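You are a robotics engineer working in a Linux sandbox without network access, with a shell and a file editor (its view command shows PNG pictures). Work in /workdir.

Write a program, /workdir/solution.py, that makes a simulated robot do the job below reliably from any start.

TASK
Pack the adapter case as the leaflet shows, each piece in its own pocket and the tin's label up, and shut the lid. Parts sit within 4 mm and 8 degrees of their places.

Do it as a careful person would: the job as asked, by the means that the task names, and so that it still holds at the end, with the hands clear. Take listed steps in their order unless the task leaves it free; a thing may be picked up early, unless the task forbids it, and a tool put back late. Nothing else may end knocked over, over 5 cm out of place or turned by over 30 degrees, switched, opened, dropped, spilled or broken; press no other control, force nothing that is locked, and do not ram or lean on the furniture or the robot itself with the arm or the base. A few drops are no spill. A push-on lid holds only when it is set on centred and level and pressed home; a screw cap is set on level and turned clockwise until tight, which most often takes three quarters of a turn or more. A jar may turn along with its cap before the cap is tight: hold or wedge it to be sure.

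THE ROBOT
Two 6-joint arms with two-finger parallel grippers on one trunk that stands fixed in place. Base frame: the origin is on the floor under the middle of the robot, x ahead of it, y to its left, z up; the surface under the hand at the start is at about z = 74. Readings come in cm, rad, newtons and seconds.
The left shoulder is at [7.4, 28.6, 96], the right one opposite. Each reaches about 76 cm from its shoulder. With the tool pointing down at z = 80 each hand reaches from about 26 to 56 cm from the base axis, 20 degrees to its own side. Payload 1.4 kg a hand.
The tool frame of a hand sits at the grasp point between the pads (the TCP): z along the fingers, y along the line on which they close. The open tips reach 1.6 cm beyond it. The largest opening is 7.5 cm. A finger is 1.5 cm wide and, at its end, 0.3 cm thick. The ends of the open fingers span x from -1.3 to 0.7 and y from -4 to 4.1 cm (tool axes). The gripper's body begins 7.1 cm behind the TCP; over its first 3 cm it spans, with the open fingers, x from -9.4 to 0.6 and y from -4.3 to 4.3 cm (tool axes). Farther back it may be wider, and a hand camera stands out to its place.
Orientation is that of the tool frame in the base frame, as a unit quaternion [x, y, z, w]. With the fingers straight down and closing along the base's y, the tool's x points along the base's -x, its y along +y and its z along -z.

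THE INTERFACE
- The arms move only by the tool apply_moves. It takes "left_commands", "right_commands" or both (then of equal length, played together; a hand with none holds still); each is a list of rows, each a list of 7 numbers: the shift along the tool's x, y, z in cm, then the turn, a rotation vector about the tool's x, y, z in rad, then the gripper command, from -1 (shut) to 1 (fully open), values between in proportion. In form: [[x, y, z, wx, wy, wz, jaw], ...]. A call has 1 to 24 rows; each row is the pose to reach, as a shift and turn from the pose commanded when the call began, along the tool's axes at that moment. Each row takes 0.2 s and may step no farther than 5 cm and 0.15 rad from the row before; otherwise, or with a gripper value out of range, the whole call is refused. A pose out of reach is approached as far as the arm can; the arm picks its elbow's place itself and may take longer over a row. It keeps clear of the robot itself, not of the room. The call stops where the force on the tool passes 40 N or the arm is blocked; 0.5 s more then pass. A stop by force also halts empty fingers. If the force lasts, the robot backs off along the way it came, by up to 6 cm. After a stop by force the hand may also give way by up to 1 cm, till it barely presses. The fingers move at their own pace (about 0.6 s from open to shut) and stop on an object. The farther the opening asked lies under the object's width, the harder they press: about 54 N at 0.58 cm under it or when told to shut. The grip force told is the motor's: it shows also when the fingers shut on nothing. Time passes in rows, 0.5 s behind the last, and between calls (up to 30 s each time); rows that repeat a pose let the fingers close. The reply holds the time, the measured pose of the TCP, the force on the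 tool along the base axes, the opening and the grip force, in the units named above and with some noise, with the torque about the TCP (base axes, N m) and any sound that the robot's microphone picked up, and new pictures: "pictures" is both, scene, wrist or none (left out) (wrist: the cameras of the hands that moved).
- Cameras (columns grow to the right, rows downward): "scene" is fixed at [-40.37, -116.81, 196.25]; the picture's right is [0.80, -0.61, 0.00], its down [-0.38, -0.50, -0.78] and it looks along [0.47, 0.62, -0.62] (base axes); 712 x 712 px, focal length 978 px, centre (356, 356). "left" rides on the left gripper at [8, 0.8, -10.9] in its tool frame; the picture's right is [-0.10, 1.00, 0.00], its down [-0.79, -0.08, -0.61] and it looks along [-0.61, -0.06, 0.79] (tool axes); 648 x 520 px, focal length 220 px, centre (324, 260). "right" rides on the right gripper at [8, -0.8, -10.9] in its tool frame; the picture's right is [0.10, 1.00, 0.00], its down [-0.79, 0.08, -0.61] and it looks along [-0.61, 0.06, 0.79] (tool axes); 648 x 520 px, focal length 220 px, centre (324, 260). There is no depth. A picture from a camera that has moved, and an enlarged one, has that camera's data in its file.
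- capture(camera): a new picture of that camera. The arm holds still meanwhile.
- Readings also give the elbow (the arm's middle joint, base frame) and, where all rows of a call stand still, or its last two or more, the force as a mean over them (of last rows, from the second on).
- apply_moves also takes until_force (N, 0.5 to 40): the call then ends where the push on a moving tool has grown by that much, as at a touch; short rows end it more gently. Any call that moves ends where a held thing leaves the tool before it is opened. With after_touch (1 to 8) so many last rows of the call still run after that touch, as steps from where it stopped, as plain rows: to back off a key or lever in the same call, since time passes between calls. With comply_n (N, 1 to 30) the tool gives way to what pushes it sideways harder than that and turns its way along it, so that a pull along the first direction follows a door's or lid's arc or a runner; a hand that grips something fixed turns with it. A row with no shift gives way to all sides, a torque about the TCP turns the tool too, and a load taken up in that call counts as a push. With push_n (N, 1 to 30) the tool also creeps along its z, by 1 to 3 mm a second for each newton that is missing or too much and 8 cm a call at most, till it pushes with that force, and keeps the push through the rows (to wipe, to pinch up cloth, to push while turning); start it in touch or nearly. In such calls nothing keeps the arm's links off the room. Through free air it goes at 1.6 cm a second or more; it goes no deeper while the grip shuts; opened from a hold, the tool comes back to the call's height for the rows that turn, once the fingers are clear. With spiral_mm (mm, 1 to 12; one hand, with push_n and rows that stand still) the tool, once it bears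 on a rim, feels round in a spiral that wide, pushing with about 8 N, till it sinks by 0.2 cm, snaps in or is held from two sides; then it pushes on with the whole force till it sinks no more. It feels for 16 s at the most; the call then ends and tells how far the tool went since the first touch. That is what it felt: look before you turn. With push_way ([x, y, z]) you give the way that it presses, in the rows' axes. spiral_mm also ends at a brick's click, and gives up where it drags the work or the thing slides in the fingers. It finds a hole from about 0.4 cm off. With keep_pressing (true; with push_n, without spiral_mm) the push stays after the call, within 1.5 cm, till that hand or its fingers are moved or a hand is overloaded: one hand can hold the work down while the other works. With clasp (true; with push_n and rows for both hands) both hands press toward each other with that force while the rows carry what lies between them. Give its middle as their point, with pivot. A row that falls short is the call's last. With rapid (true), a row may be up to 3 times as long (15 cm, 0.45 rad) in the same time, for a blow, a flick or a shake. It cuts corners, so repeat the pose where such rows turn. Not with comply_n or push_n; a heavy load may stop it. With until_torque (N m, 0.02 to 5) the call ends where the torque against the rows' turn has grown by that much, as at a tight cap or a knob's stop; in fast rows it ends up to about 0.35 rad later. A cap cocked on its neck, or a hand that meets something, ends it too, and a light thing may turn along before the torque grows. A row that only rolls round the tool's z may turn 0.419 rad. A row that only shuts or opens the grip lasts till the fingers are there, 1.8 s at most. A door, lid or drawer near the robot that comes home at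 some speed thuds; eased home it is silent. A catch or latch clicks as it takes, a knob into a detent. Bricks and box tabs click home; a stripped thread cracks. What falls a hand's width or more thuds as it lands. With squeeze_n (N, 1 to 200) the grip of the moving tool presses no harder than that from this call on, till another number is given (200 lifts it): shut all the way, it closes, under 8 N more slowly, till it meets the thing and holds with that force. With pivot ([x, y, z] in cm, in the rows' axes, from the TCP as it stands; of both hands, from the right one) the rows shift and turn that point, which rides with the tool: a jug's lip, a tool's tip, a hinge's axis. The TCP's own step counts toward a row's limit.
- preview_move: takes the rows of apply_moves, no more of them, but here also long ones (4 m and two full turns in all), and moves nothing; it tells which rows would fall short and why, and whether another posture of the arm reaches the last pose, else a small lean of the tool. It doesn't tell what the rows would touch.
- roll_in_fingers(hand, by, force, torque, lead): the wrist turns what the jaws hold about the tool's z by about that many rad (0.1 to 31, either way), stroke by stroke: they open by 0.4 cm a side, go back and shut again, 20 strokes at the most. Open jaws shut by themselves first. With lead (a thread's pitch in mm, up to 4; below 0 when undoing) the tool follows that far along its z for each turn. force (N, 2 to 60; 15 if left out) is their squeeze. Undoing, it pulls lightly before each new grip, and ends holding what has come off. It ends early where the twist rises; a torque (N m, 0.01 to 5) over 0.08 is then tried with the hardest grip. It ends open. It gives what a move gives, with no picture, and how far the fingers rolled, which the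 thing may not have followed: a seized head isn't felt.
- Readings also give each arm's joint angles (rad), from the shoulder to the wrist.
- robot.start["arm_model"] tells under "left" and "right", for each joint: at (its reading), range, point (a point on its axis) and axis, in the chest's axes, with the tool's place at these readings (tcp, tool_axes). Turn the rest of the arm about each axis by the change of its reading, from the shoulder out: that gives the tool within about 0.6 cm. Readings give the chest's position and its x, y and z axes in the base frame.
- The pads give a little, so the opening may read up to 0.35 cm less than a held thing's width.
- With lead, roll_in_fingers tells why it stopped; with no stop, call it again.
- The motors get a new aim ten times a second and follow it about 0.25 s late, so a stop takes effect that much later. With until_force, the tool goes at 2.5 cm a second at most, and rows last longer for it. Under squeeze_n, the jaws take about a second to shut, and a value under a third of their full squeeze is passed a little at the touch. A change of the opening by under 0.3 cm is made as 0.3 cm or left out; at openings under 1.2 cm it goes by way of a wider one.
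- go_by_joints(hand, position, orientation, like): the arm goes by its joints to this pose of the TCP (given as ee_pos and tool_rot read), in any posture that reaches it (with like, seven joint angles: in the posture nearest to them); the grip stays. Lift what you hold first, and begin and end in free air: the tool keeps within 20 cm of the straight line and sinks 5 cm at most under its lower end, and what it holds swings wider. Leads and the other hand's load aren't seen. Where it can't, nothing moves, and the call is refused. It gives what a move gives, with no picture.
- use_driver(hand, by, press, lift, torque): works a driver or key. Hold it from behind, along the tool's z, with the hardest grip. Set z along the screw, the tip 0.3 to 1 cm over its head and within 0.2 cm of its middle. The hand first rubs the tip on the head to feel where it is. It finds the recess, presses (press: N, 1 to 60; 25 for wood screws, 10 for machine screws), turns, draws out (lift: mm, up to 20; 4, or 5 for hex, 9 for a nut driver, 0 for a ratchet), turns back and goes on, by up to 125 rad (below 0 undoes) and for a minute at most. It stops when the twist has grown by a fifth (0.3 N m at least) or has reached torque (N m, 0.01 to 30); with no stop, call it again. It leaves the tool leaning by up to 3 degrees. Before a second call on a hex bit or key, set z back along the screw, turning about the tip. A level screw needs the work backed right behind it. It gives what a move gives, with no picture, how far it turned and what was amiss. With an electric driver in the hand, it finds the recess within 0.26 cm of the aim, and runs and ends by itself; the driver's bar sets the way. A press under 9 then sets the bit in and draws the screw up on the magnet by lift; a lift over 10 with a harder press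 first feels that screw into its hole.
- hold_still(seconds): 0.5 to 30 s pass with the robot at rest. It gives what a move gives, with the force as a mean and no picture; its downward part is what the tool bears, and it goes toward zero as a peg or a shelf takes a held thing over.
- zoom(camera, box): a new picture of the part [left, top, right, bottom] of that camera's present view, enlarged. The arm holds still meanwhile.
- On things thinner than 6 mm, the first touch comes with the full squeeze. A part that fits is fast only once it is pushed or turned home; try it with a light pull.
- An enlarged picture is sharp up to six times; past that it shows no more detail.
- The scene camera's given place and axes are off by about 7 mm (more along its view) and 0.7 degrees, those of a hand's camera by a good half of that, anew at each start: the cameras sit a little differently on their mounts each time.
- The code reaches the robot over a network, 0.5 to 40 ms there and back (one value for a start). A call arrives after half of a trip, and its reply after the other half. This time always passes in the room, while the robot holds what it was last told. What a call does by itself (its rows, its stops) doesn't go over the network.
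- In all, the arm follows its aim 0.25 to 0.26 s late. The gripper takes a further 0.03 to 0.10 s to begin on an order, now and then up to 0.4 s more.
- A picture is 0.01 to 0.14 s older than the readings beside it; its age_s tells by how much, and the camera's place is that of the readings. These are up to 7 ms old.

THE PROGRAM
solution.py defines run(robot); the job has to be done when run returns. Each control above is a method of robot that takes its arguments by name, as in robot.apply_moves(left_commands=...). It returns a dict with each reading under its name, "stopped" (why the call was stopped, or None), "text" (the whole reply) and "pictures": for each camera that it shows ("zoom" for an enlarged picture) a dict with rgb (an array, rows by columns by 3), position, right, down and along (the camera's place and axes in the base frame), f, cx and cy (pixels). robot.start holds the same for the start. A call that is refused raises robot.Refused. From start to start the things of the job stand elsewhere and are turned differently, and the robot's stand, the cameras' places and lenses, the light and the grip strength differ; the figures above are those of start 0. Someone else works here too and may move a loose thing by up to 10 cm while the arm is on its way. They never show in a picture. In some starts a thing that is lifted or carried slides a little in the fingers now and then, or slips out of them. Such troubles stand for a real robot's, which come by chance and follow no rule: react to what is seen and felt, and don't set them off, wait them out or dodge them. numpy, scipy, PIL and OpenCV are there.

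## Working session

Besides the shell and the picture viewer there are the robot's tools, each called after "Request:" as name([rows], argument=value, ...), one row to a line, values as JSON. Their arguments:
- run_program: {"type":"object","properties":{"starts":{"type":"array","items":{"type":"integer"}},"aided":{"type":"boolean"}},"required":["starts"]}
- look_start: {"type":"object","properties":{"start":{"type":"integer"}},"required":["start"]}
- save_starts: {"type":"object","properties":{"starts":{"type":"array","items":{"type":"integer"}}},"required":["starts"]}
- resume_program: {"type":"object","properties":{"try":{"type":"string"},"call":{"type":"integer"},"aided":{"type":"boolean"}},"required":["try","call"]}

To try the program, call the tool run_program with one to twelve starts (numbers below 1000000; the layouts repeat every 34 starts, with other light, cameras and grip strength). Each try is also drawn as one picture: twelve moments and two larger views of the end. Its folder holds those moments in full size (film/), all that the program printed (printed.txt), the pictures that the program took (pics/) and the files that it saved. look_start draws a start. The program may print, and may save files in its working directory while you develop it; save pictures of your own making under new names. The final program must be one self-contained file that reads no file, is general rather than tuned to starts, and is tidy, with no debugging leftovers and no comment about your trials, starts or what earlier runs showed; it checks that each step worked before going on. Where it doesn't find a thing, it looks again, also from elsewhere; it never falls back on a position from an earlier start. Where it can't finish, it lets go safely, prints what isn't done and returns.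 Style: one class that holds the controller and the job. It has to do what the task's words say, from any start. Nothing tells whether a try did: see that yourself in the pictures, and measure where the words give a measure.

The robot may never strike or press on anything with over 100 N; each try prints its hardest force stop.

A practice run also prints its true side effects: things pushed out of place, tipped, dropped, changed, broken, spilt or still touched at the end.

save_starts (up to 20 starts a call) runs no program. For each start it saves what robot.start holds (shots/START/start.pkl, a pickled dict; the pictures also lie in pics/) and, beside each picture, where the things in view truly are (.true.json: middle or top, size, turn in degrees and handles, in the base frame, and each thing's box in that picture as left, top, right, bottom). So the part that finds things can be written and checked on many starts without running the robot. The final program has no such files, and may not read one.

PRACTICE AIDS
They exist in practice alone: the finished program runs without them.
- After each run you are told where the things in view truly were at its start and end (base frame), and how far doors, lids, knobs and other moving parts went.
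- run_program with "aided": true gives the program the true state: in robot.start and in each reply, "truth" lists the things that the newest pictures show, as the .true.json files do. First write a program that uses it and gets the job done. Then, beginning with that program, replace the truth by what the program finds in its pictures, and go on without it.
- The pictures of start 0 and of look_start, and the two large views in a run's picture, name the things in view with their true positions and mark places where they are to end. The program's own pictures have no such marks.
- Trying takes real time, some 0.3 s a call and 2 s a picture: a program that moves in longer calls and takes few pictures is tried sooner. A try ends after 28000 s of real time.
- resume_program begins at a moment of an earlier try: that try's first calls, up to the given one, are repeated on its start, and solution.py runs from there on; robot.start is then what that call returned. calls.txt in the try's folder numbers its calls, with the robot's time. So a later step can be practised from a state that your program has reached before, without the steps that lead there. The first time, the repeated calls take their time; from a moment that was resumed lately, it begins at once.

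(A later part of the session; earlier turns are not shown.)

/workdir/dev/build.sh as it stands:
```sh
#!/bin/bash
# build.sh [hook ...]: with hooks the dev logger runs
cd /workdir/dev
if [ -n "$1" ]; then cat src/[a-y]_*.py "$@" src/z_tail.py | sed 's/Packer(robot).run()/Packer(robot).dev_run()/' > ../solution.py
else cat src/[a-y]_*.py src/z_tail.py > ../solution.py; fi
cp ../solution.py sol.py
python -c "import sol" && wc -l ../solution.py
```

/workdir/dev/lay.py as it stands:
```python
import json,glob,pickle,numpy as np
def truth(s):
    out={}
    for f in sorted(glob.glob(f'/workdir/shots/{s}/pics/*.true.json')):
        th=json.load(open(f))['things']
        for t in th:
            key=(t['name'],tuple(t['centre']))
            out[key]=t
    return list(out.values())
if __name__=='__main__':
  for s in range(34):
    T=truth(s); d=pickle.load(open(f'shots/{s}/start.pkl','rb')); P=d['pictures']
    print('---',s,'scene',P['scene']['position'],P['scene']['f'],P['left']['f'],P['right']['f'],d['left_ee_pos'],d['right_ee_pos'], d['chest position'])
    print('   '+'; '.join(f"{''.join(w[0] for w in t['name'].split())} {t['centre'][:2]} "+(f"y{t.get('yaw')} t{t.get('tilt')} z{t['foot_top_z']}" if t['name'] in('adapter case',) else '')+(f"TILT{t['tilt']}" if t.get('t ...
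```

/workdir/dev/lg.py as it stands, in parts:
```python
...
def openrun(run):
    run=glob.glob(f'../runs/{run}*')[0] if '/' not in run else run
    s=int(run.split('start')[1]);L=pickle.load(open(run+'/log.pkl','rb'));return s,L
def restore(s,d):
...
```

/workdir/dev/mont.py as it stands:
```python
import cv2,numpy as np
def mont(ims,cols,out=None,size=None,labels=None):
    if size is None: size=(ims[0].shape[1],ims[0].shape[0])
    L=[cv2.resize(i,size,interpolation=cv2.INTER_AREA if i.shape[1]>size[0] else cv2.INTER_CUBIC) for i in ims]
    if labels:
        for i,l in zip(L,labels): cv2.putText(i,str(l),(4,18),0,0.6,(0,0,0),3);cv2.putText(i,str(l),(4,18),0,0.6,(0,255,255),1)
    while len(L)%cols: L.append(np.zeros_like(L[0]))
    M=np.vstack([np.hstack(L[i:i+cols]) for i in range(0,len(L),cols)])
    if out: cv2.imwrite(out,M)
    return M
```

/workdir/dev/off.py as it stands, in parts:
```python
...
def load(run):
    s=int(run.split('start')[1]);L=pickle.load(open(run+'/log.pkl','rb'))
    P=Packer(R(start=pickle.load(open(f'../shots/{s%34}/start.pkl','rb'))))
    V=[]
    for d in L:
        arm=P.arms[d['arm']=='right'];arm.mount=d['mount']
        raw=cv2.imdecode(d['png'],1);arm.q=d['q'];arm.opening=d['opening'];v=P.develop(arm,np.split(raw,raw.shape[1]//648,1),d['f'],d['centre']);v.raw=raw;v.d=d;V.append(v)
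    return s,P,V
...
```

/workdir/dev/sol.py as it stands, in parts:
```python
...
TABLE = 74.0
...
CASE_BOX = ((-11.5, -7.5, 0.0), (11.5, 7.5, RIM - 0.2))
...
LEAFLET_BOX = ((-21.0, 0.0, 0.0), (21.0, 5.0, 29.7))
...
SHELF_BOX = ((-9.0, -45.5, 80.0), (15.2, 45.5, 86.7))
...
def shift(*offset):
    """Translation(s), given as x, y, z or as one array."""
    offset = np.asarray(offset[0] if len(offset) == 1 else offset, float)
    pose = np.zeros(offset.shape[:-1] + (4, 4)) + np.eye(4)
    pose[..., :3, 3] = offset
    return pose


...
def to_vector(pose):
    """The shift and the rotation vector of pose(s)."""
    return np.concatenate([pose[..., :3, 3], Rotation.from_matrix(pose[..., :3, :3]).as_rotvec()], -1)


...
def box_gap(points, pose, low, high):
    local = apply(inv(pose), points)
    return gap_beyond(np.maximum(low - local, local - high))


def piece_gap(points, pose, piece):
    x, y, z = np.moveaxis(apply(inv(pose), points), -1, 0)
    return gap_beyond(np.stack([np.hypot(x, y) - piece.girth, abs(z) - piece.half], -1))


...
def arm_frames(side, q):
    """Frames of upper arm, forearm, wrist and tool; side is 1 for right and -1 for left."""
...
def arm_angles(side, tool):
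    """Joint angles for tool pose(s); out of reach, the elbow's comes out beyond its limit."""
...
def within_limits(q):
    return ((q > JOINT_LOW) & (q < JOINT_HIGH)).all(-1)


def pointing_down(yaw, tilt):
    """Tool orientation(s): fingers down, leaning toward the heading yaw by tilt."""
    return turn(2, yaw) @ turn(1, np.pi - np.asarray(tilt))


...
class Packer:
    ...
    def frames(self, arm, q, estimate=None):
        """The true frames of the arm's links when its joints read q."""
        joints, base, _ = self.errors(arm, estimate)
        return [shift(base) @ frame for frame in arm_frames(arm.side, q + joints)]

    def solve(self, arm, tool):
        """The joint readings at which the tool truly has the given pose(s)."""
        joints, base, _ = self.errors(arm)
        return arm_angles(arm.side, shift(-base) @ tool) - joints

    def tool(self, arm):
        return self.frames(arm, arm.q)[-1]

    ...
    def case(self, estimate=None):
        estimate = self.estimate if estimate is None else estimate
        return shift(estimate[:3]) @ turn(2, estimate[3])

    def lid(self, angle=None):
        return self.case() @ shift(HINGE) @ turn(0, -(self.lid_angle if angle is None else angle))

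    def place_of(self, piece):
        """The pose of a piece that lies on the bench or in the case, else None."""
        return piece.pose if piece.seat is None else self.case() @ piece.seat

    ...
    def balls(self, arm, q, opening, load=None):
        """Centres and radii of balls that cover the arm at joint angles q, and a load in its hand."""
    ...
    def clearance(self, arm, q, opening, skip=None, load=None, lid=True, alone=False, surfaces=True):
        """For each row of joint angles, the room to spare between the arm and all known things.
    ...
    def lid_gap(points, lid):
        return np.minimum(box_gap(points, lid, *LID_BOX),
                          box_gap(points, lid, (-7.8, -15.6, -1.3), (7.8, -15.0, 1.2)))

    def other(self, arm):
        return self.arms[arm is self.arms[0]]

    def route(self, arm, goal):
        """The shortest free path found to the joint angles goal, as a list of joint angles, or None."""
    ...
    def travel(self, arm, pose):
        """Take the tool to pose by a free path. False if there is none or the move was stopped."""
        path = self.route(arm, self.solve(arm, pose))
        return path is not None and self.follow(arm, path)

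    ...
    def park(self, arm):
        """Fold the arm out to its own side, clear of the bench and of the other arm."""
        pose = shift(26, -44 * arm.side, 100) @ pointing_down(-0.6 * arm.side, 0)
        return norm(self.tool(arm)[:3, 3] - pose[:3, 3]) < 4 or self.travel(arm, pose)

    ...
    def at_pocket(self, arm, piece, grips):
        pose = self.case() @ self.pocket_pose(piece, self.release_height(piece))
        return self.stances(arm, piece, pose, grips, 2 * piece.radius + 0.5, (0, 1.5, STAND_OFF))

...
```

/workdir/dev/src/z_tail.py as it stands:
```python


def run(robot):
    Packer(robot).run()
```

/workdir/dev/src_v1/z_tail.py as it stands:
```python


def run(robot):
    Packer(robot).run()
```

```bash
cd /workdir; ls runs | tail -5; grep -v "fit_piece\|  view\|held" runs/016_start13/trace.txt | sed -n 1,400p | cut -c1-150 | awk 'NR<=70 || NR>=135' | head -330
```

```text
014_start2
015_start13
015_start2
016_start13
016_start2
   sight_case [] False 0.2s
   sight_case [] False 0.2s
   sight_case [] False 0.2s
   survey [] True 95.1s
   plan_pick ['large ring'] ('left', 'tilt 29', array([47. , 38.6, 76.4])) 0.1s
   grasp ['left', 'large ring'] True 7.7s
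   pick ['large ring'] True 28.4s
     servo [-0.26 -0.22] foot 5.36 lean 0.5
     servo [0.07 0.08] foot 2.44 lean 0.2
     servo [0.08 0.14] foot 2.56 lean 0.2
     servo [0.08 0.04] foot 2.48 lean 0.3
     servo [0.04 0.08] foot 2.48 lean 0.1
     servo [-0.07  0.14] foot 2.75 lean 0.1
     servo [-0.03  0.05] foot 2.51 lean 0.2
     servo [-0.19  0.15] foot 2.23 lean 0.5
     servo [0.07 0.06] foot 2.68 lean 0.2
     servo [0.09 0.17] foot 2.44 lean 0.4
     servo [0.06 0.23] foot 2.55 lean 0.1
     servo [0.05 0.23] foot 2.40 lean 0.1
   place ['left'] False 114.2s
   find_case_again ['left'] True 7.1s
     servo [-0.13 -0.13] foot 5.63 lean 0.8
     servo [0.1  0.04] foot 2.19 lean 0.5
     servo [0.07 0.15] foot 2.45 lean 0.1
     servo [0.02 0.16] foot 2.62 lean 0.1
     servo [0.14 0.09] foot 2.17 lean 0.3
     servo [0.12 0.13] foot 2.42 lean 0.2
     servo [-0.02  0.07] foot 2.39 lean 0.3
     servo [-0.04  0.15] foot 2.23 lean 0.5
     servo [0.08 0.16] foot 2.54 lean 0.4
     servo [ 0.05 -0.03] foot 2.47 lean 0.3
     servo [-0.17  0.11] foot 2.18 lean 0.4
     servo [-0.12  0.15] foot 2.71 lean 0.1
   place ['left'] False 113.7s
   find_case_again ['left'] True 4.5s
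     servo [-0.18 -0.12] foot 5.76 lean 0.8
     servo [-0.04  0.12] foot 2.44 lean 0.2
     servo [0.08 0.14] foot 2.57 lean 0.1
     servo [0.02 0.12] foot 2.45 lean 0.2
     servo [0.07 0.12] foot 2.53 lean 0.2
     servo [0.1  0.09] foot 2.17 lean 0.2
     servo [0.04 0.11] foot 2.46 lean 0.1
     servo [0.03 0.11] foot 2.46 lean 0.1
     servo [0.08 0.05] foot 2.32 lean 0.2
     servo [0.07 0.12] foot 2.56 lean 0.1
     servo [0.16 0.06] foot 2.38 lean 0.2
     servo [-0.02  0.13] foot 2.61 lean 0.2
   place ['left'] False 98.9s
   find_case_again ['left'] True 4.6s
     servo [-0.06 -0.1 ] foot 5.48 lean 0.8
     servo [0.06 0.14] foot 2.48 lean 0.2
     servo [0.08 0.1 ] foot 2.43 lean 0.2
     servo [0.01 0.11] foot 2.51 lean 0.1
     servo [0.04 0.1 ] foot 2.47 lean 0.0
     servo [0.04 0.1 ] foot 2.47 lean 0.0
     servo [-0.04  0.16] foot 2.74 lean 0.1
     servo [0.05 0.09] foot 2.39 lean 0.1
     servo [0.02 0.13] foot 2.38 lean 0.4
     servo [ 0.   -0.09] foot 2.45 lean 0.3
     servo [0.05 0.05] foot 2.51 lean 0.0
     servo [-0.2  0.2] foot 2.52 lean 0.7
   place ['left'] False 98.4s
   find_case_again ['left'] True 7.2s
     servo [-0.07 -0.19] foot 5.46 lean 0.5
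     servo [0.12 0.07] foot 2.42 lean 0.5
     servo [0.07 0.14] foot 2.38 lean 0.1
     servo [0.05 0.21] foot 2.72 lean 0.4
     servo [0.07 0.1 ] foot 2.27 lean 0.0
     servo [0.07 0.06] foot 2.36 lean 0.1
     servo [0.04 0.13] foot 2.55 lean 0.1
   check_seat ['small hub'] True 0.5s
   release ['left'] True 5.9s
   place ['left'] True 60.4s
   plan_pick ['red sleeve'] ('left', 'tilt 15', array([37. , 21.7, 77. ])) 0.2s
   grasp ['left', 'red sleeve'] True 7.9s
   pick ['red sleeve'] True 20.0s
     servo [-0.22 -0.06] foot 4.99 lean 0.2
     servo [0.03 0.06] foot 2.26 lean 0.1
     servo [-0.12  0.17] foot 2.20 lean 0.5
     servo [0.01 0.11] foot 2.35 lean 0.2
     servo [-0.11 -0.07] foot 2.67 lean 0.2
     servo [ 0.01 -0.09] foot 2.37 lean 0.0
     servo [ 0.03 -0.07] foot 2.25 lean 0.0
     servo [-0.14  0.07] foot 2.15 lean 0.4
     servo [-0.02  0.12] foot 2.42 lean 0.4
     servo [0.03 0.07] foot 2.51 lean 0.3
     servo [-0.31  0.29] foot 2.26 lean 0.9
     servo [-0.04  0.  ] foot 2.38 lean 0.1
   place ['left'] False 106.0s
   find_case_again ['left'] True 8.9s
   set_down ['left'] True 18.2s
   place ['left'] True 18.2s
   plan_pick ['red sleeve'] ('left', 'tilt 15', array([45.8, 20.1, 77. ])) 0.2s
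   grasp ['left', 'red sleeve'] True 7.1s
   pick ['red sleeve'] True 17.4s
     servo [-0.21  0.02] foot 5.10 lean 0.5
     servo [-0.08 -0.05] foot 2.53 lean 0.0
     servo [0.04 0.03] foot 2.45 lean 0.0
     servo [-0.04  0.07] foot 2.08 lean 0.2
     servo [0.1  0.01] foot 2.42 lean 0.4
     servo [-0.03 -0.08] foot 2.49 lean 0.2
     servo [ 0.01 -0.1 ] foot 2.44 lean 0.2
     servo [-0.01  0.1 ] foot 2.54 lean 0.2
     servo [-0.05 -0.07] foot 2.41 lean 0.2
     servo [-0.03  0.08] foot 2.51 lean 0.2
     servo [0.03 0.05] foot 2.49 lean 0.2
     servo [-0.11  0.  ] foot 1.56 lean 0.5
   TRUTH moved red injector sleeve [44.   2.6 77.1] [43.9  2.7 76.4] 0
     seat red sleeve [ 0.08 -0.01  0.04] eye [0.66 0.03 0.75]
   check_seat ['red sleeve'] True 0.5s
   release ['left'] True 4.7s
   place ['left'] True 98.9s
   plan_pick ['yellow sleeve'] ('right', 'tilt 0', array([ 43.2, -13.5,  77. ])) 0.1s
   grasp ['right', 'yellow sleeve'] True 7.2s
   pick ['yellow sleeve'] True 30.5s
   route ['right'] False 0.2s
   engage ['right'] False 0.2s
   place ['right'] False 0.2s
   route ['right'] False 0.1s
   engage ['right'] False 0.1s
   route ['right'] False 0.1s
   engage ['right'] False 0.1s
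   route ['right'] False 0.1s
   engage ['right'] False 0.1s
   route ['right'] False 0.1s
   engage ['right'] False 0.1s
   route ['right'] False 0.1s
   engage ['right'] False 0.1s
   route ['right'] False 0.1s
   engage ['right'] False 0.1s
   route ['right'] False 0.6s
   engage ['right'] False 0.6s
   route ['right'] False 0.1s
   engage ['right'] False 0.1s
   route ['right'] False 0.1s
   engage ['right'] False 0.1s
   route ['right'] False 0.1s
   engage ['right'] False 0.1s
   route ['right'] False 0.2s
   engage ['right'] False 0.2s
   route ['right'] False 0.1s
   engage ['right'] False 0.1s
   route ['right'] False 0.6s
   engage ['right'] False 0.6s
   route ['right'] False 0.1s
   engage ['right'] False 0.1s
   route ['right'] False 0.2s
   engage ['right'] False 0.2s
   route ['right'] False 0.1s
   engage ['right'] False 0.1s
   route ['right'] False 0.2s
   engage ['right'] False 0.2s
   route ['right'] False 0.3s
   engage ['right'] False 0.3s
   route ['right'] False 0.1s
   engage ['right'] False 0.1s
   route ['right'] False 0.1s
   engage ['right'] False 0.1s
   route ['right'] False 0.2s
   engage ['right'] False 0.2s
   route ['right'] False 0.1s
   engage ['right'] False 0.1s
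   route ['right'] False 0.5s
   engage ['right'] False 0.5s
   route ['right'] False 0.2s
   engage ['right'] False 0.2s
   route ['right'] False 0.1s
   engage ['right'] False 0.1s
   route ['right'] False 0.7s
   engage ['right'] False 0.7s
   route ['right'] False 0.1s
   engage ['right'] False 0.1s
   route ['right'] False 0.1s
   engage ['right'] False 0.1s
   route ['right'] False 0.2s
   engage ['right'] False 0.2s
   route ['right'] False 0.1s
   engage ['right'] False 0.1s
   route ['right'] False 0.2s
   engage ['right'] False 0.2s
   route ['right'] False 0.1s
   engage ['right'] False 0.1s
   route ['right'] False 0.1s
   engage ['right'] False 0.1s
   route ['right'] False 0.1s
   engage ['right'] False 0.1s
   route ['right'] False 0.2s
   engage ['right'] False 0.2s
   route ['right'] False 0.1s
   engage ['right'] False 0.1s
   route ['right'] False 0.1s
   engage ['right'] False 0.1s
   route ['right'] False 0.7s
   engage ['right'] False 0.7s
   route ['right'] False 0.3s
   engage ['right'] False 0.3s
   route ['right'] False 0.2s
   engage ['right'] False 0.2s
   route ['right'] False 0.1s
   engage ['right'] False 0.1s
   route ['right'] False 0.1s
   engage ['right'] False 0.1s
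   route ['right'] False 0.1s
   engage ['right'] False 0.1s
   route ['right'] False 0.1s
   engage ['right'] False 0.1s
   route ['right'] False 0.1s
   engage ['right'] False 0.1s
   route ['right'] False 0.1s
   engage ['right'] False 0.1s
   route ['right'] False 0.7s
   engage ['right'] False 0.7s
   route ['right'] False 0.1s
   engage ['right'] False 0.1s
   route ['right'] False 0.2s
   engage ['right'] False 0.2s
   route ['right'] False 0.1s
   engage ['right'] False 0.1s
   route ['right'] False 0.2s
   engage ['right'] False 0.2s
   route ['right'] False 0.1s
   engage ['right'] False 0.1s
   route ['right'] False 0.6s
   engage ['right'] False 0.6s
   route ['right'] False 0.1s
   engage ['right'] False 0.1s
   route ['right'] False 0.2s
   engage ['right'] False 0.2s
   route ['right'] False 0.1s
   engage ['right'] False 0.1s
   route ['right'] False 0.3s
   engage ['right'] False 0.3s
   route ['right'] False 0.3s
   engage ['right'] False 0.4s
   route ['right'] False 0.1s
   engage ['right'] False 0.1s
   route ['right'] False 0.1s
   engage ['right'] False 0.1s
   route ['right'] False 0.2s
   engage ['right'] False 0.2s
   route ['right'] False 0.1s
   engage ['right'] False 0.1s
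   route ['right'] False 0.5s
   engage ['right'] False 0.5s
   route ['right'] False 0.2s
   engage ['right'] False 0.2s
   route ['right'] False 0.1s
   engage ['right'] False 0.1s
   route ['right'] False 0.7s
   engage ['right'] False 0.7s
   route ['right'] False 0.1s
   engage ['right'] False 0.1s
   route ['right'] False 0.1s
   engage ['right'] False 0.1s
   route ['right'] False 0.2s
   engage ['right'] False 0.2s
   route ['right'] False 0.1s
   engage ['right'] False 0.1s
   route ['right'] False 0.2s
   engage ['right'] False 0.2s
   route ['right'] False 0.1s
   engage ['right'] False 0.1s
   route ['right'] False 0.1s
   engage ['right'] False 0.1s
   route ['right'] False 0.1s
   engage ['right'] False 0.1s
   route ['right'] False 0.2s
   engage ['right'] False 0.2s
   route ['right'] False 0.1s
   engage ['right'] False 0.2s
   route ['right'] False 0.1s
   engage ['right'] False 0.1s
   route ['right'] False 0.7s
   engage ['right'] False 0.7s
   route ['right'] False 0.3s
   engage ['right'] False 0.3s
   route ['right'] False 0.2s
   engage ['right'] False 0.2s
   route ['right'] False 0.1s
   engage ['right'] False 0.1s
   find_case_again ['right'] True 54.5s
   route ['right'] False 0.1s
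   engage ['right'] False 7.9s
   place ['right'] False 7.9s
   find_case_again ['right'] True 15.5s
     servo [-0.14 -0.17] foot 4.46 lean 0.5
     servo [0.04 0.13] foot 2.34 lean 0.3
     servo [ 0.04 -0.01] foot 2.45 lean 0.1
     servo [-0.06 -0.09] foot 2.10 lean 0.2
     servo [-0.02 -0.03] foot 2.36 lean 0.0
     servo [-0.12 -0.03] foot 1.55 lean 1.3
   TRUTH moved yellow injector sleeve [40.8  2.6 77.2] [40.8  2.6 76.4] 0
     seat yellow sleeve [-0.01 -0.05  0.01] eye [0.46 0.05 0.89]
   check_seat ['yellow sleeve'] True 0.7s
   release ['right'] True 5.3s
   place ['right'] True 58.0s
   plan_pick ['purple sleeve'] ('right', 'tilt 0', array([ 54. , -20.7,  77. ])) 0.2s
   route ['right'] False 0.1s
   engage ['right'] False 0.1s
   pick ['purple sleeve'] False 2.1s
   plan_pick ['purple sleeve'] ('right', 'tilt 0', array([ 54. , -20.7,  77. ])) 0.2s
   route ['right'] False 0.1s
   engage ['right'] False 0.1s
   pick ['purple sleeve'] False 1.2s
   plan_pick ['purple sleeve'] ('right', 'tilt 0', array([ 54. , -20.7,  77. ])) 0.2s
   route ['right'] False 0.1s
   engage ['right'] False 0.1s
   pick ['purple sleeve'] False 1.3s
   plan_pick ['purple sleeve'] ('right', 'tilt 0', array([ 54. , -20.7,  77. ])) 0.2s
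   route ['right'] False 0.1s
   engage ['right'] False 0.1s
   pick ['purple sleeve'] False 1.6s
   plan_pick ['purple sleeve'] ('right', 'tilt 0', array([ 54. , -20.7,  77. ])) 0.2s
   route ['right'] False 0.1s
   engage ['right'] False 0.1s
   pick ['purple sleeve'] False 0.9s
   plan_pick ['purple sleeve'] ('right', 'tilt 0', array([ 54. , -20.7,  77. ])) 0.2s
   route ['right'] False 0.1s
   engage ['right'] False 0.1s
   pick ['purple sleeve'] False 1.4s
   plan_pick ['purple sleeve'] ('right', 'tilt 0', array([ 54. , -20.7,  77. ])) 0.2s
   route ['right'] False 0.1s
   engage ['right'] False 0.1s
   pick ['purple sleeve'] False 1.4s
   plan_pick ['purple sleeve'] ('right', 'tilt 0', array([ 54. , -20.7,  77. ])) 0.2s
   route ['right'] False 0.1s
   engage ['right'] False 0.1s
   pick ['purple sleeve'] False 1.3s
   plan_pick ['purple sleeve'] ('right', 'tilt 0', array([ 54. , -20.7,  77. ])) 0.2s
   route ['right'] False 0.1s
```

```bash
cd /workdir/dev; cat lg.py; cat q3.py | head -50; grep -n "view\|release\|pick " ../runs/016_start13/trace.txt | grep -i "yellow\|purple" | head -20
```

```text
from off import *
import sys,copy
def openrun(run):
    run=glob.glob(f'../runs/{run}*')[0] if '/' not in run else run
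    s=int(run.split('start')[1]);L=pickle.load(open(run+'/log.pkl','rb'));return s,L
def restore(s,d):
    P=Packer(R(start=pickle.load(open(f'../shots/{s%34}/start.pkl','rb'))));P.log=lambda *a:None
    arm=P.arms[d['arm']=='right'];arm.mount=d['mount'];arm.home,arm.home_point=d['home'];arm.q=d['q'];arm.opening=d['opening'];arm.gain=d['gain']
    P.estimate=d['est'].copy();P.covariance=d['cov'].copy();P.leaflet=d['leaflet'];P.lid_angle=d['lid'];P.case_known=d['known'];arm.case_views=3*d['known']
    old=hasattr(d['pieces'][0],'bore')
    for p,o in zip(P.pieces,d['pieces']): p.pose,p.seat=[None if x is None else x@shift(0,0,p.half*old) for x in (o.pose,o.seat)]
    by={p.name:p for p in P.pieces}
    if d['held']: arm.held=R(piece=by[d['held'][0]],pose=d['held'][1]@shift(0,0,by[d['held'][0]].half*old))
    raw=cv2.imdecode(d['png'],1);v=P.develop(arm,np.split(raw,raw.shape[1]//648,1),d['f'],d['centre']);v.raw=raw
    return P,v,by.get(d['piece'])
def draw(P,v,im,pose,outline,col=(0,0,255)):
    for e in outline(inv(pose)[:3,3]):
        for u in P.project(v,pose,e.points):
            if abs(u).max()<5000: cv2.circle(im,tuple(np.round(u).astype(int)),2,col,-1)
def show(items,cols=4,size=(432,347),out='m0.png',over=True):
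    ims=[];lab=[]
    for run,ks in items:
        s,L=openrun(run)
        for k in ks:
            d=L[k];P,v,p=restore(s,d);im=v.raw[...,::-1].copy();fb=inv(P.camera(v))
            if over:
                if P.case_known: draw(P,v,im,fb@P.case(),P.case_outline,(255,0,255))
                for q in P.pieces:
                    pose=inv(P.mount(v.arm))@v.arm.held.pose if v.arm.held and v.arm.held.piece is q else None if P.place_of(q) is None else fb@P.place_of(q)
                    if pose is not None and (q is p or p is None): draw(P,v,im,pose,lambda e:P.piece_outline(q,e))
            ims.append(im);lab.append(f"{s}:{k} {d['tag']} {d['piece']}")
    mont(ims,cols,out,size,lab)
if __name__=='__main__':
    a=sys.argv[1:];kw={}
    if a[0]=='-n': kw['over']=False;a=a[1:]
    if a[0]=='-w': kw.update(cols=2,size=(864,347));a=a[1:]
    if a[0]=='-b': kw.update(cols=3,size=(600,481));a=a[1:]
    show([(r,eval('np.r_['+k+']')) for r,k in zip(a[::2],a[1::2])],**kw)
from off import *
import sys
def world(s):
    P=Packer(R(start=pickle.load(open(f'../shots/{s}/start.pkl','rb'))));c=tcase(s);P.estimate[:4]=*c[:3,3],np.arctan2(c[1,0],c[0,0]);P.case_known=True
    for i,p in enumerate(P.pieces):
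        t=tpos(s,i);k=int(i==9)
        if len(t)>k: p.pose=shift(*t[k],74+p.half)
    lf=[t for t in truth(s) if t['name']=='leaflet']
    if lf: P.leaflet=shift(*lf[0]['centre'][:2],74)@turn(2,np.radians(lf[0]['yaw']))@shift(0,-6.7,0)@turn(0,-LEAFLET_LEAN)
    return P
if __name__=='__main__':
  for s in range(34):
    P=world(s);o=[];t=time.time()
    for a0,goal in((LID_OPEN,LID_UPRIGHT),(LID_UPRIGHT,LID_OPEN),(LID_OPEN,0)):
        if goal==0:
            for p in P.pieces: p.pose,p.seat=None,P.pocket_pose(p)
        P.lid_angle=a0;an=np.linspace(a0,goal,int(abs(goal-a0)/0.06)+2);pl=P.plan_lid(an)
        o.append((pl.arm.name[0],int(np.degrees(an[len(pl.tools)-1]).round())) if len(pl.tools) else None)
    print(s,P.estimate[:2],int(np.degrees(P.estimate[3])),o,'%.1fs'%(time.time()-t))
732:   plan_pick ['yellow sleeve'] ('right', 'tilt 0', array([ 43.2, -13.5,  77. ])) 0.1s
733:  view 265 pick yellow sleeve right 600.0
736:  view 266 pick yellow sleeve right 605.7
739:  view 267 check_hold yellow sleeve right 609.2
743:   pick ['yellow sleeve'] True 30.5s
909:  view 268 wide yellow sleeve left 634.4
914:  view 269 wide yellow sleeve right 646.2
916:  view 270 place yellow sleeve right 651.2
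917:  view 271 check_hold yellow sleeve right 651.2
921:  view 272 place yellow sleeve right 656.4
922:  view 273 check_hold yellow sleeve right 656.4
926:  view 274 place yellow sleeve right 660.7
927:  view 275 check_hold yellow sleeve right 660.7
931:  view 276 place yellow sleeve right 663.0
932:  view 277 check_hold yellow sleeve right 663.0
936:  view 278 place yellow sleeve right 666.6
937:  view 279 check_hold yellow sleeve right 666.6
941:  view 280 place yellow sleeve right 668.6
942:  view 281 check_hold yellow sleeve right 668.6
947:  view 282 release yellow sleeve right 671.7
```

```bash
cd /workdir/dev; sed -n 895,915p ../runs/016_start13/trace.txt; cat > r1.py <<'E'
from lg import *
s,L=openrun('016_start13')
P,v,p=restore(s,L[267]);arm=v.arm
o=P.other(arm)
for k in range(266,0,-1):
    if L[k]['arm']=='left': break
o.home,o.home_point=L[k]['home'];o.mount=L[k]['mount']
pose = shift(26, -44 * o.side, 100) @ pointing_down(-0.6 * o.side, 0)
o.q=P.solve(o,pose);arm.jaw=-1
piece=arm.held.piece
m,t=P.at_pocket(arm,piece,inv(arm.held.pose)[None]);print(m)
goal=P.solve(arm,shift(0,0,3.2)@t[0])
print(arm.q,goal,P.clearance(arm,np.array([arm.q,goal]),arm.opening,load=arm.held),P.clearance(arm,np.array([arm.q,goal]),arm.opening,load=arm.held,alone=True))
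print(P.route(arm,goal))
print(P.tool(o)[:3,3],P.estimate[:4])
E
python r1.py
```

```text
   route ['right'] False 0.2s
   engage ['right'] False 0.2s
   route ['right'] False 0.1s
   engage ['right'] False 0.2s
   route ['right'] False 0.1s
   engage ['right'] False 0.1s
   route ['right'] False 0.7s
   engage ['right'] False 0.7s
   route ['right'] False 0.3s
   engage ['right'] False 0.3s
   route ['right'] False 0.2s
   engage ['right'] False 0.2s
   route ['right'] False 0.1s
   engage ['right'] False 0.1s
  view 268 wide yellow sleeve left 634.4
   find_case_again ['right'] True 54.5s
   route ['right'] False 0.1s
   engage ['right'] False 7.9s
   place ['right'] False 7.9s
  view 269 wide yellow sleeve right 646.2
   find_case_again ['right'] True 15.5s
[3.2]
[0.37 0.81 1.41 0.91 1.57 0.61] [0.7  1.11 0.75 1.25 1.57 0.65] [0.37 0.95] [0.37 0.95]
None
[ 26.  44. 100.] [42.56  6.32 74.01 -3.11]
```

```bash
cd /workdir/dev; cat >> r1.py <<'E'
def why(q):
    pts,r=P.balls(arm,q,arm.opening,arm.held)
    out={}
    out['table']=pts[:,2]-TABLE;out['case']=box_gap(pts,P.case(),*CASE_BOX);out['shelf']=box_gap(pts,np.eye(4),*SHELF_BOX)-1;out['leaf']=box_gap(pts,P.leaflet,*LEAFLET_BOX)-1;out['lid']=P.lid_gap(pts,P.lid())
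    for p in P.pieces:
        if P.place_of(p) is not None: out[p.name]=piece_gap(pts,P.place_of(p),p)
    res={k:((g-r).min().round(2),int((g-r).argmin())) for k,g in out.items()}
    print(sorted(res.items(),key=lambda x:x[1][0])[:3],len(r))
why(arm.q);why(goal)
T=P.tool(arm)
for up in (2,4,7,11): why(P.solve(arm,shift(0,0,up)@T))
T=P.frames(arm,goal)[-1]
for up in (2,4,7,11): why(P.solve(arm,shift(0,0,up)@T));print(within_limits(P.solve(arm,shift(0,0,up)@T)),P.solve(arm,shift(0,0,up)@T))
E
python r1.py
```

```text
[3.2]
[0.37 0.81 1.41 0.91 1.57 0.61] [0.7  1.11 0.75 1.25 1.57 0.65] [0.37 0.95] [0.37 0.95]
None
[ 26.  44. 100.] [42.56  6.32 74.01 -3.11]
[('lid', (np.float64(0.87), 75)), ('table', (np.float64(2.73), 94)), ('purple sleeve', (np.float64(7.31), 54))] 127
[('red sleeve', (np.float64(1.05), 94)), ('case', (np.float64(2.15), 87)), ('lid', (np.float64(2.62), 72))] 127
[('lid', (np.float64(0.35), 75)), ('table', (np.float64(4.73), 94)), ('purple sleeve', (np.float64(9.16), 54))] 127
[('lid', (np.float64(0.28), 75)), ('table', (np.float64(6.73), 94)), ('first adapter', (np.float64(10.34), 91))] 127
[('lid', (np.float64(1.61), 47)), ('table', (np.float64(9.73), 94)), ('first adapter', (np.float64(11.45), 91))] 127
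[('lid', (np.float64(2.68), 11)), ('shelf', (np.float64(13.68), 115)), ('table', (np.float64(13.73), 94))] 127
[('lid', (np.float64(2.11), 56)), ('red sleeve', (np.float64(2.63), 94)), ('case', (np.float64(4.15), 87))] 127
True [0.7  1.11 0.68 1.32 1.57 0.65]
[('lid', (np.float64(2.35), 72)), ('red sleeve', (np.float64(4.55), 94)), ('case', (np.float64(6.15), 87))] 127
True [0.7  1.12 0.58 1.41 1.57 0.65]
[('lid', (np.float64(3.52), 46)), ('red sleeve', (np.float64(7.49), 94)), ('large hub', (np.float64(8.28), 94))] 127
False [0.7  1.23 0.23 1.64 1.57 0.65]
[('lid', (np.float64(4.12), 10)), ('shelf', (np.float64(9.24), 115)), ('red sleeve', (np.float64(11.07), 94))] 127
False [0.7  1.16 0.23 1.72 1.57 0.65]
```

```bash
cd /workdir; grep -v "fit_piece\|  view\|held\|route\|engage" runs/016_start2/trace.txt | tail -45 | cut -c1-150; cat runs/016_start2/printed.txt | tail -22; tail -5 runs/016_start2/calls.txt | cut -c1-400
```

```text
   check_seat ['large hub'] True 0.6s
   release ['left'] True 6.2s
   place ['left'] True 72.5s
   plan_pick ['small hub'] ('left', 'tilt 0', array([27. , 20.7, 77.7])) 0.2s
   grasp ['left', 'small hub'] True 4.4s
   pick ['small hub'] True 18.2s
     servo [-0.31  0.08] foot 4.68 lean 0.4
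     servo [ 0.09 -0.11] foot 3.23 lean 0.5
     servo [-0.03  0.07] foot 3.40 lean 0.2
     servo [-0.07  0.13] foot 2.05 lean 0.4
     servo [-0.11  0.02] foot 1.38 lean 0.3
     seat small hub [-0.1  -0.01 -0.22] eye [ 0.34 -0.32  0.88]
   check_seat ['small hub'] True 0.6s
   release ['left'] True 5.4s
   place ['left'] True 38.4s
   plan_pick ['red sleeve'] ('right', 'tilt 14', array([ 29.5, -27.3,  76.6])) 0.2s
   grasp ['right', 'red sleeve'] True 5.2s
   pick ['red sleeve'] True 19.0s
     servo [-0.28  0.03] foot 5.02 lean 0.7
     servo [-0.03 -0.05] foot 2.43 lean 0.2
     servo [-0.19 -0.08] foot 1.59 lean 0.9
     servo [-0.08  0.07] foot 2.59 lean 0.4
     servo [-0.13 -0.01] foot 2.60 lean 0.2
     servo [-0.1  -0.11] foot 2.58 lean 0.3
     servo [0.09 0.02] foot 2.38 lean 0.1
     servo [-0.07  0.04] foot 2.47 lean 0.0
     servo [-0.11 -0.04] foot 2.05 lean 0.4
     servo [0.07 0.13] foot 2.28 lean 0.3
     servo [0.02 0.05] foot 2.53 lean 0.1
     servo [-0.16 -0.12] foot 2.11 lean 0.5
   place ['right'] False 111.2s
   find_case_again ['right'] True 8.7s
     servo [ 0.5  -0.07] foot 4.43 lean 0.3
     servo [-0.05  0.21] foot 2.96 lean 0.1
     servo [-0.02  0.07] foot 2.33 lean 0.1
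     servo [-0.13 -0.04] foot 2.06 lean 0.2
     servo [0.06 0.04] foot 2.57 lean 0.1
     servo [-0.12 -0.07] foot 1.92 lean 0.9
     servo [-1.23 -0.24] foot 0.73 lean 35.2
   place ['right'] False 66.4s
   find_case_again ['right'] True 7.7s
   !! 559.2 apply_moves None ["right hand out of reach, approached as far as the arm can: row 13 (row 13: the arm would meet the robot's body; short b
   !! 560.6 apply_moves None ["right hand out of reach, approached as far as the arm can: row 1 (row 1: the arm would meet the robot's body; short by 
   !! 564.6 apply_moves None ["right hand out of reach, approached as far as the arm can: row 17 (row 17: the arm would meet the robot's body; short b
   TRUTH moved red injector sleeve [30.2 17.4 75.8] [31.  17.7 75.6] 0
    return self.rise(arm)
           ~~~~~~~~~^^^^^
  File "solution.py", line 495, in rise
    return self.glide(arm, shift(0, 0, height) @ self.tool(arm))
           ~~~~~~~~~~^^^^^^^^^^^^^^^^^^^^^^^^^^^^^^^^^^^^^^^^^^^
  File "solution.py", line 483, in glide
    return self.follow(arm, [arm.q, goal], step, **options)
           ~~~~~~~~~~~^^^^^^^^^^^^^^^^^^^^^^^^^^^^^^^^^^^^^
  File "solution.py", line 476, in follow
    if not self.send(arm, arm_frames(arm.side, rows)[-1], **options):
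           ~~~~~~~~~^^^^^^^^^^^^^^^^^^^^^^^^^^^^^^^^^^^^^^^^^^^^^^^^
  File "solution.py", line 450, in send
    reply = self.robot.apply_moves(**{arm.name + '_commands': rows}, **options)
  File "solution.py", line 1358, in call
    r=getattr(rb,n)(**k)
    return self._answer()
           ~~~~~~~~~~~~^^
Refused: row 1 steps farther than a row can; nothing moved

718 559.2 s apply_moves
719 559.2 s zoom
720 560.6 s apply_moves
721 564.6 s apply_moves
722 565.5 s apply_moves
```

```bash
cd /workdir; grep "!!" runs/016_start2/trace.txt | cut -c1-700; grep -n "servo \[-1.23" -B14 runs/016_start2/trace.txt | grep "view\|held\|servo"; grep -rh "meet the robot\|would meet\|would touch" runs/*/trace.txt runs/*/printed.txt 2>/dev/null | cut -c1-200 | head
```

```text
   !! 559.2 apply_moves None ["right hand out of reach, approached as far as the arm can: row 13 (row 13: the arm would meet the robot's body; short by 0.3 cm and 0.035 rad)"]
   !! 560.6 apply_moves None ["right hand out of reach, approached as far as the arm can: row 1 (row 1: the arm would meet the robot's body; short by 0.3 cm and 0.017 rad)"]
   !! 564.6 apply_moves None ["right hand out of reach, approached as far as the arm can: row 17 (row 17: the arm would meet the robot's body; short by 0.4 cm and 0.017 rad)"]
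674-     held [0.02 0.02 1.37] -14.5 op 1.89
675-     servo [0.06 0.04] foot 2.57 lean 0.1
676-  view 249 place red sleeve right 546.4
677-  view 250 check_hold red sleeve right 546.4
679-     held [-0.02  0.02  1.42] -14.2 op 1.89
680-     servo [-0.12 -0.07] foot 1.92 lean 0.9
681-  view 251 place red sleeve right 548.0
682-  view 252 check_hold red sleeve right 548.0
686-     held [-1.08  0.1   2.2 ] -49.6 op 1.89
687:     servo [-1.23 -0.24] foot 0.73 lean 35.2
   !! 204.6 apply_moves None ["left hand out of reach, approached as far as the arm can: row 11 (row 11: the arm would meet the robot's body; short by 0.3 cm and 0.07 rad)"]
   !! 205.8 apply_moves None ["left hand out of reach, approached as far as the arm can: row 3 (row 3: the arm would meet the robot's body; short by 0.4 cm and 0.105 rad)"]
   !! 559.2 apply_moves None ["right hand out of reach, approached as far as the arm can: row 13 (row 13: the arm would meet the robot's body; short by 0.3 cm and 0.035 rad)"]
   !! 560.6 apply_moves None ["right hand out of reach, approached as far as the arm can: row 1 (row 1: the arm would meet the robot's body; short by 0.3 cm and 0.017 rad)"]
   !! 564.6 apply_moves None ["right hand out of reach, approached as far as the arm can: row 17 (row 17: the arm would meet the robot's body; short by 0.4 cm and 0.017 rad)"]
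```

```bash
cd /workdir/dev; python lg.py -b 016_start2 247,249,251,252,253,254; grep -n "body" -B6 ../runs/016_start2/trace.txt | head -24 | cut -c1-140
```

```text
685-   fit_piece ['red sleeve'] 0.47 0.3s
686-     held [-1.08  0.1   2.2 ] -49.6 op 1.89
687-     servo [-1.23 -0.24] foot 0.73 lean 35.2
688-   place ['right'] False 66.4s
689-  view 253 wide red sleeve right 555.2
690-   find_case_again ['right'] True 7.7s
691:   !! 559.2 apply_moves None ["right hand out of reach, approached as far as the arm can: row 13 (row 13: the arm would meet the robot's
692-  view 254 check_hold red sleeve right 559.2
693-   fit_piece ['red sleeve'] 0.23 0.2s
694-   fit_piece ['red sleeve'] 0.16 0.2s
695-   fit_piece ['red sleeve'] 0.58 0.2s
696-     held [-0.01  0.03  1.43] -14.5 op 1.89
697:   !! 560.6 apply_moves None ["right hand out of reach, approached as far as the arm can: row 1 (row 1: the arm would meet the robot's b
698:   !! 564.6 apply_moves None ["right hand out of reach, approached as far as the arm can: row 17 (row 17: the arm would meet the robot's
```

View /workdir/dev/m0.png

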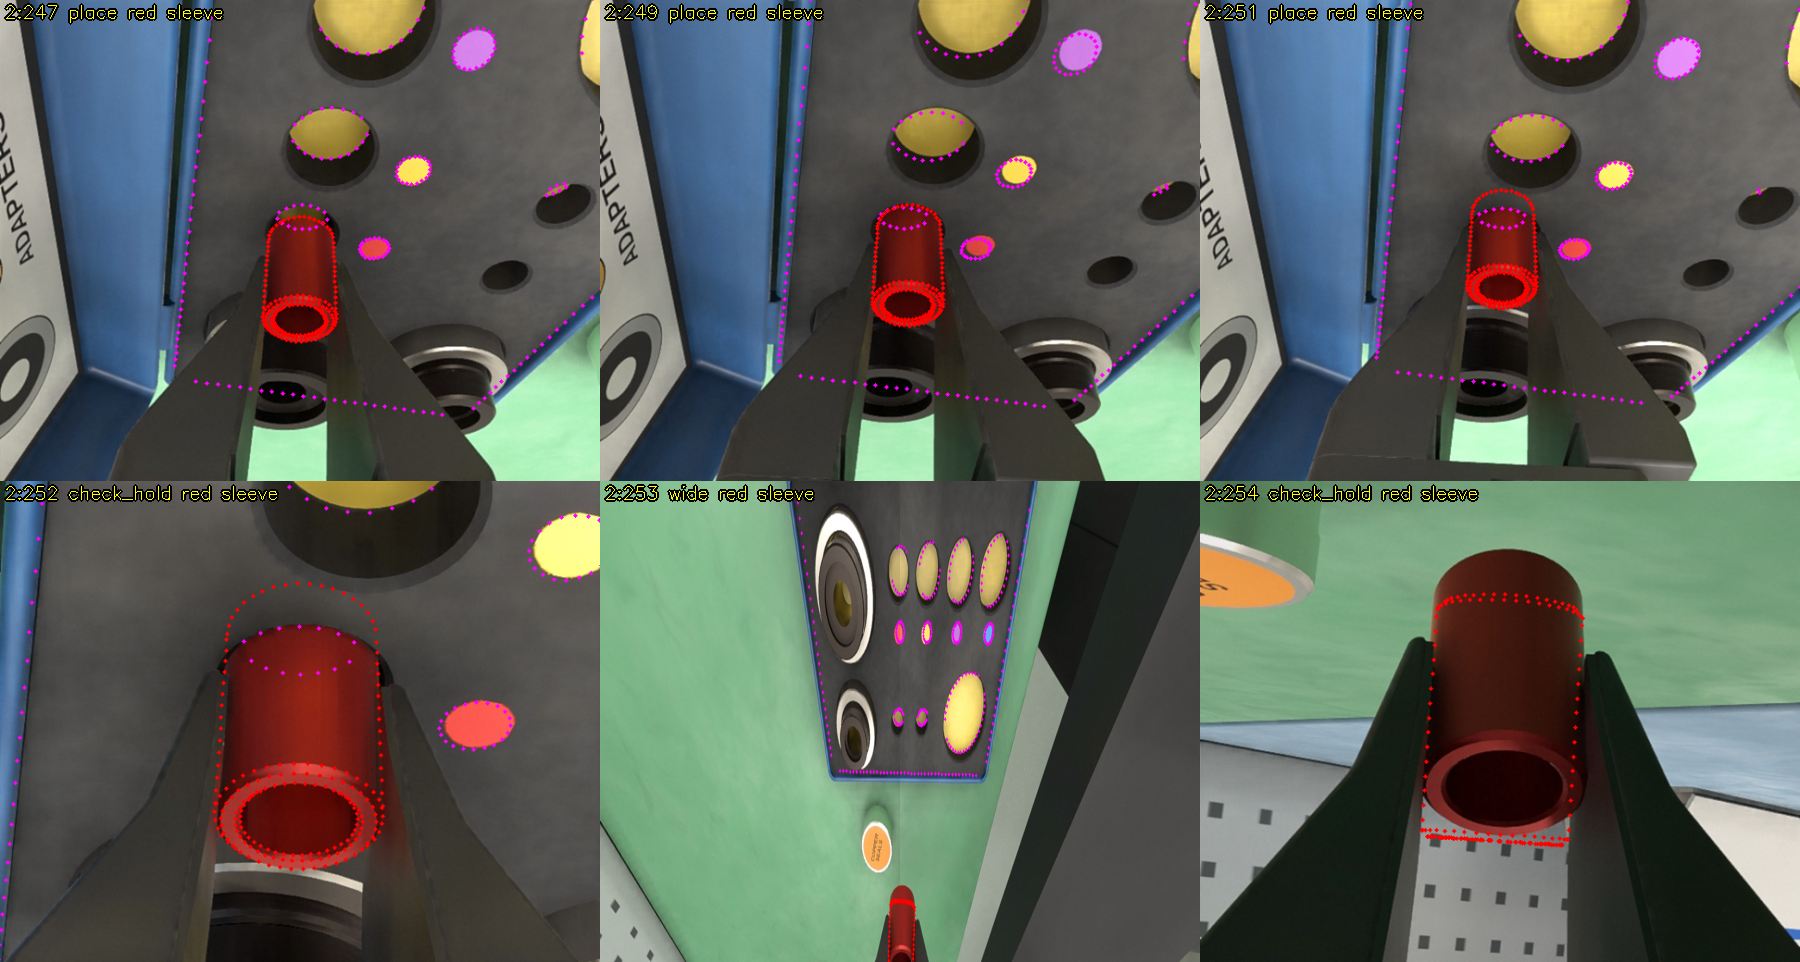

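```bash
cd /workdir/dev; grep -n "body" -B5 -A2 ../runs/016_start13/trace.txt | head -14 | cut -c1-120; cat > r2.py <<'E'
from lg import *
for run,t0 in (('016_start2',559.2),('016_start13',204.6),('016_start13',205.8)):
    s,L=openrun(run)
    for d in L:
        if abs(d['time']-t0)<0.05:
            side=1 if d['arm']=='right' else -1
            fr=arm_frames(side,d['q']);print(run,d['tag'],d['arm'],d['q'].round(2),[f[:3,3].round(1) for f in fr],fr[-1][:3,2].round(2));break
E
python r2.py; ls ../runs/016_start2/film | head -3; grep -rn "preview_move" --include=*.py . | head -5
```

```text
016_start2 check_hold right [ 1.22  0.76  1.69 -0.1   1.98  0.37] [array([  6.7, -28.1,  96. ]), array([ 12.8, -11.1, 115.2]), array([21.5, 13. , 95. ]), array([29.2, 19.2, 80.9])] [ 0.6   0.48 -0.64]
00_0s.png
01_25s.png
02_64s.png
```

```bash
cd /workdir/dev; cat > hook_pv.py <<'E'

    def dev_run(self):
        import pickle
        rng=np.random.default_rng(1);out=[]
        for arm in self.arms: self.park(arm)
        for arm in self.arms:
            self.travel(arm,shift(36,-15*arm.side,92)@pointing_down(0,0.2))
            n=0
            while n<500:
                p=shift(rng.uniform(20,55),-arm.side*rng.uniform(-40,25) if n%4 else -arm.side*rng.uniform(0,55),rng.choice([76.5,78,81,86,96]))@pointing_down(rng.uniform(-np.pi,np.pi),rng.uniform(-0.6,1.0))
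                q=arm_angles(arm.side,p)
                if not within_limits(q): continue
                if self.clearance(arm,q,4,alone=True)<0: continue
                n+=1
                r=self.robot.preview_move(**{arm.name+'_commands':[[*map(float,to_vector(inv(arm.aim)@p)),1.0]]})
                out.append((arm.side,q,r['text']))
            self.park(arm)
        pickle.dump(out,open('pv.pkl','wb'))
E
./build.sh hook_pv.py
```

```text
1360 ../solution.py
```

Request:
run_program(starts=[2])

```text
start 2: the program ran to its end; ended at 24 s after 1006 calls; force stops 0; side effects: none; picture: runs/017_start2/film.png
truly, at the start (base frame, cm): adapter case middle [34.0, 3.5, 75.3], turned -175.0 degrees; large pilot ring middle [46.0, 19.4, 75.1], turned 94.0 degrees; large drive hub middle [31.6, 35.9, 76.1], turned -14.0 degrees; small pilot ring middle [56.3, 6.9, 75.1], turned -45.0 degrees; small drive hub middle [27.0, 21.0, 75.9], turned -81.0 degrees; red injector sleeve middle [30.3, -26.5, 75.6], turned -51.0 degrees; yellow injector sleeve middle [57.9, -8.1, 75.6], turned 111.0 degrees; purple injector sleeve middle [51.5, -27.9, 75.6], turned 68.0 degrees; blue injector sleeve middle [32.9, -34.2, 75.6], turned -81.0 degrees; brass adapter middle [43.7, -24.3, 76.1], turned 174.0 degrees; brass adapter middle [40.6, -18.1, 76.1], turned -128.0 degrees; seal tin middle [37.8, 17.3, 75.3], turned -105.0 degrees; blue square plug middle [29.0, 62.3, 74.8], turned 180.0 degrees; yellow square plug middle [24.0, 62.3, 74.8], turned 180.0 degrees; red square plug middle [34.0, 62.3, 74.8], turned 180.0 degrees; green square plug middle [39.0, 62.3, 74.8], turned 180.0 degrees
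truly, at the end (base frame, cm): adapter case middle [34.0, 3.5, 75.3], turned -175.0 degrees; large pilot ring middle [46.0, 19.4, 75.1], turned 94.0 degrees; large drive hub middle [31.6, 35.9, 76.1], turned -14.0 degrees; small pilot ring middle [56.3, 6.9, 75.1], turned -45.0 degrees; small drive hub middle [27.0, 21.0, 75.9], turned -81.0 degrees; red injector sleeve middle [30.3, -26.5, 75.6], turned -51.0 degrees; yellow injector sleeve middle [57.9, -8.1, 75.6], turned 111.0 degrees; purple injector sleeve middle [51.5, -27.9, 75.6], turned 68.0 degrees; blue injector sleeve middle [32.9, -34.2, 75.6], turned -81.0 degrees; brass adapter middle [43.7, -24.3, 76.1], turned 174.0 degrees; brass adapter middle [40.6, -18.1, 76.1], turned -128.0 degrees; seal tin middle [37.8, 17.3, 75.3], turned -105.0 degrees; yellow square plug middle [24.0, 62.3, 74.8], turned 180.0 degrees; blue square plug middle [29.0, 62.3, 74.8], turned 180.0 degrees; red square plug middle [34.0, 62.3, 74.8], turned 180.0 degrees; green square plug middle [39.0, 62.3, 74.8], turned 180.0 degrees
truly, parts that move: adapter case lid turns from 0 (shut) to 105 (open) degrees: 105 at the start, 105 to 105 on the way, 105 at the end; brown mailer left inner wall turns from 90 (shut) to 0 (open) degrees: -0 at the start, -0 to -0 on the way, -0 at the end
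```

```bash
cd /workdir/dev; cat > r3.py <<'E'
from off import *
import re,collections
D=pickle.load(open('../runs/017_start2/pv.pkl','rb'))
c=collections.Counter(re.sub(r'[\d.]+','#',t)[:170] for _,_,t in D)
for k,v in c.most_common(8): print(v,k)
import matplotlib;matplotlib.use('Agg');import matplotlib.pyplot as plt
bad=np.array(['body' in t or 'itself' in t or 'other' in t for _,_,t in D]);body=np.array(['body' in t for _,_,t in D]);Q=np.array([q for _,q,_ in D]);S=np.array([s for s,_,_ in D])
fig,ax=plt.subplots(2,3,figsize=(15,9))
F=[np.array([arm_frames(s,q)[k][:3,3]*[1,s,1] for s,q,_ in D]) for k in range(4)]
for a,(x,y,n) in zip(ax.ravel(),((Q[:,0],Q[:,1],'q0 q1'),(F[1][:,0],F[1][:,1],'elbow xy'),(F[2][:,0],F[2][:,1],'wrist xy'),(F[2][:,0],F[2][:,2],'wrist xz'),(Q[:,3],Q[:,4],'q3 q4'),(F[3][:,0],F[3][:,1],'tcp xy'))):
    a.scatter(x[~bad],y[~bad],s=6);a.scatter(x[bad],y[bad],s=10,c=np.where(body[bad],'r','k'));a.set_title(n)
plt.tight_layout();plt.savefig('m0.png',dpi=90)
E
python r3.py
```

```text
980 every row is in reach
9 right hand would fall short: row # (row #: the arm would meet the robot's body; short by # cm and # rad; no clear posture reaches the last pose from here; it does with th
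8 left hand would fall short: row # (row #: the arm would meet the robot's body; short by # cm and # rad; no clear posture reaches the last pose from here; it does with the
1 left hand would fall short: row # (row #: joint # at its end (# is at the shoulder); short by # cm and # rad; another posture of the arm reaches the last pose)
1 right hand would fall short: row # (row #: the arm would meet the robot's body; short by # cm and # rad; no clear posture reaches the last pose from here)
1 right hand would fall short: row # (row #: the arm would meet the robot's body; short by # cm and # rad; another posture of the arm reaches the last pose)Traceback (most recent call last):
  File "/workdir/dev/r3.py", line 6, in <module>
    import matplotlib;matplotlib.use('Agg');import matplotlib.pyplot as plt
    ^^^^^^^^^^^^^^^^^
ModuleNotFoundError: No module named 'matplotlib'
```

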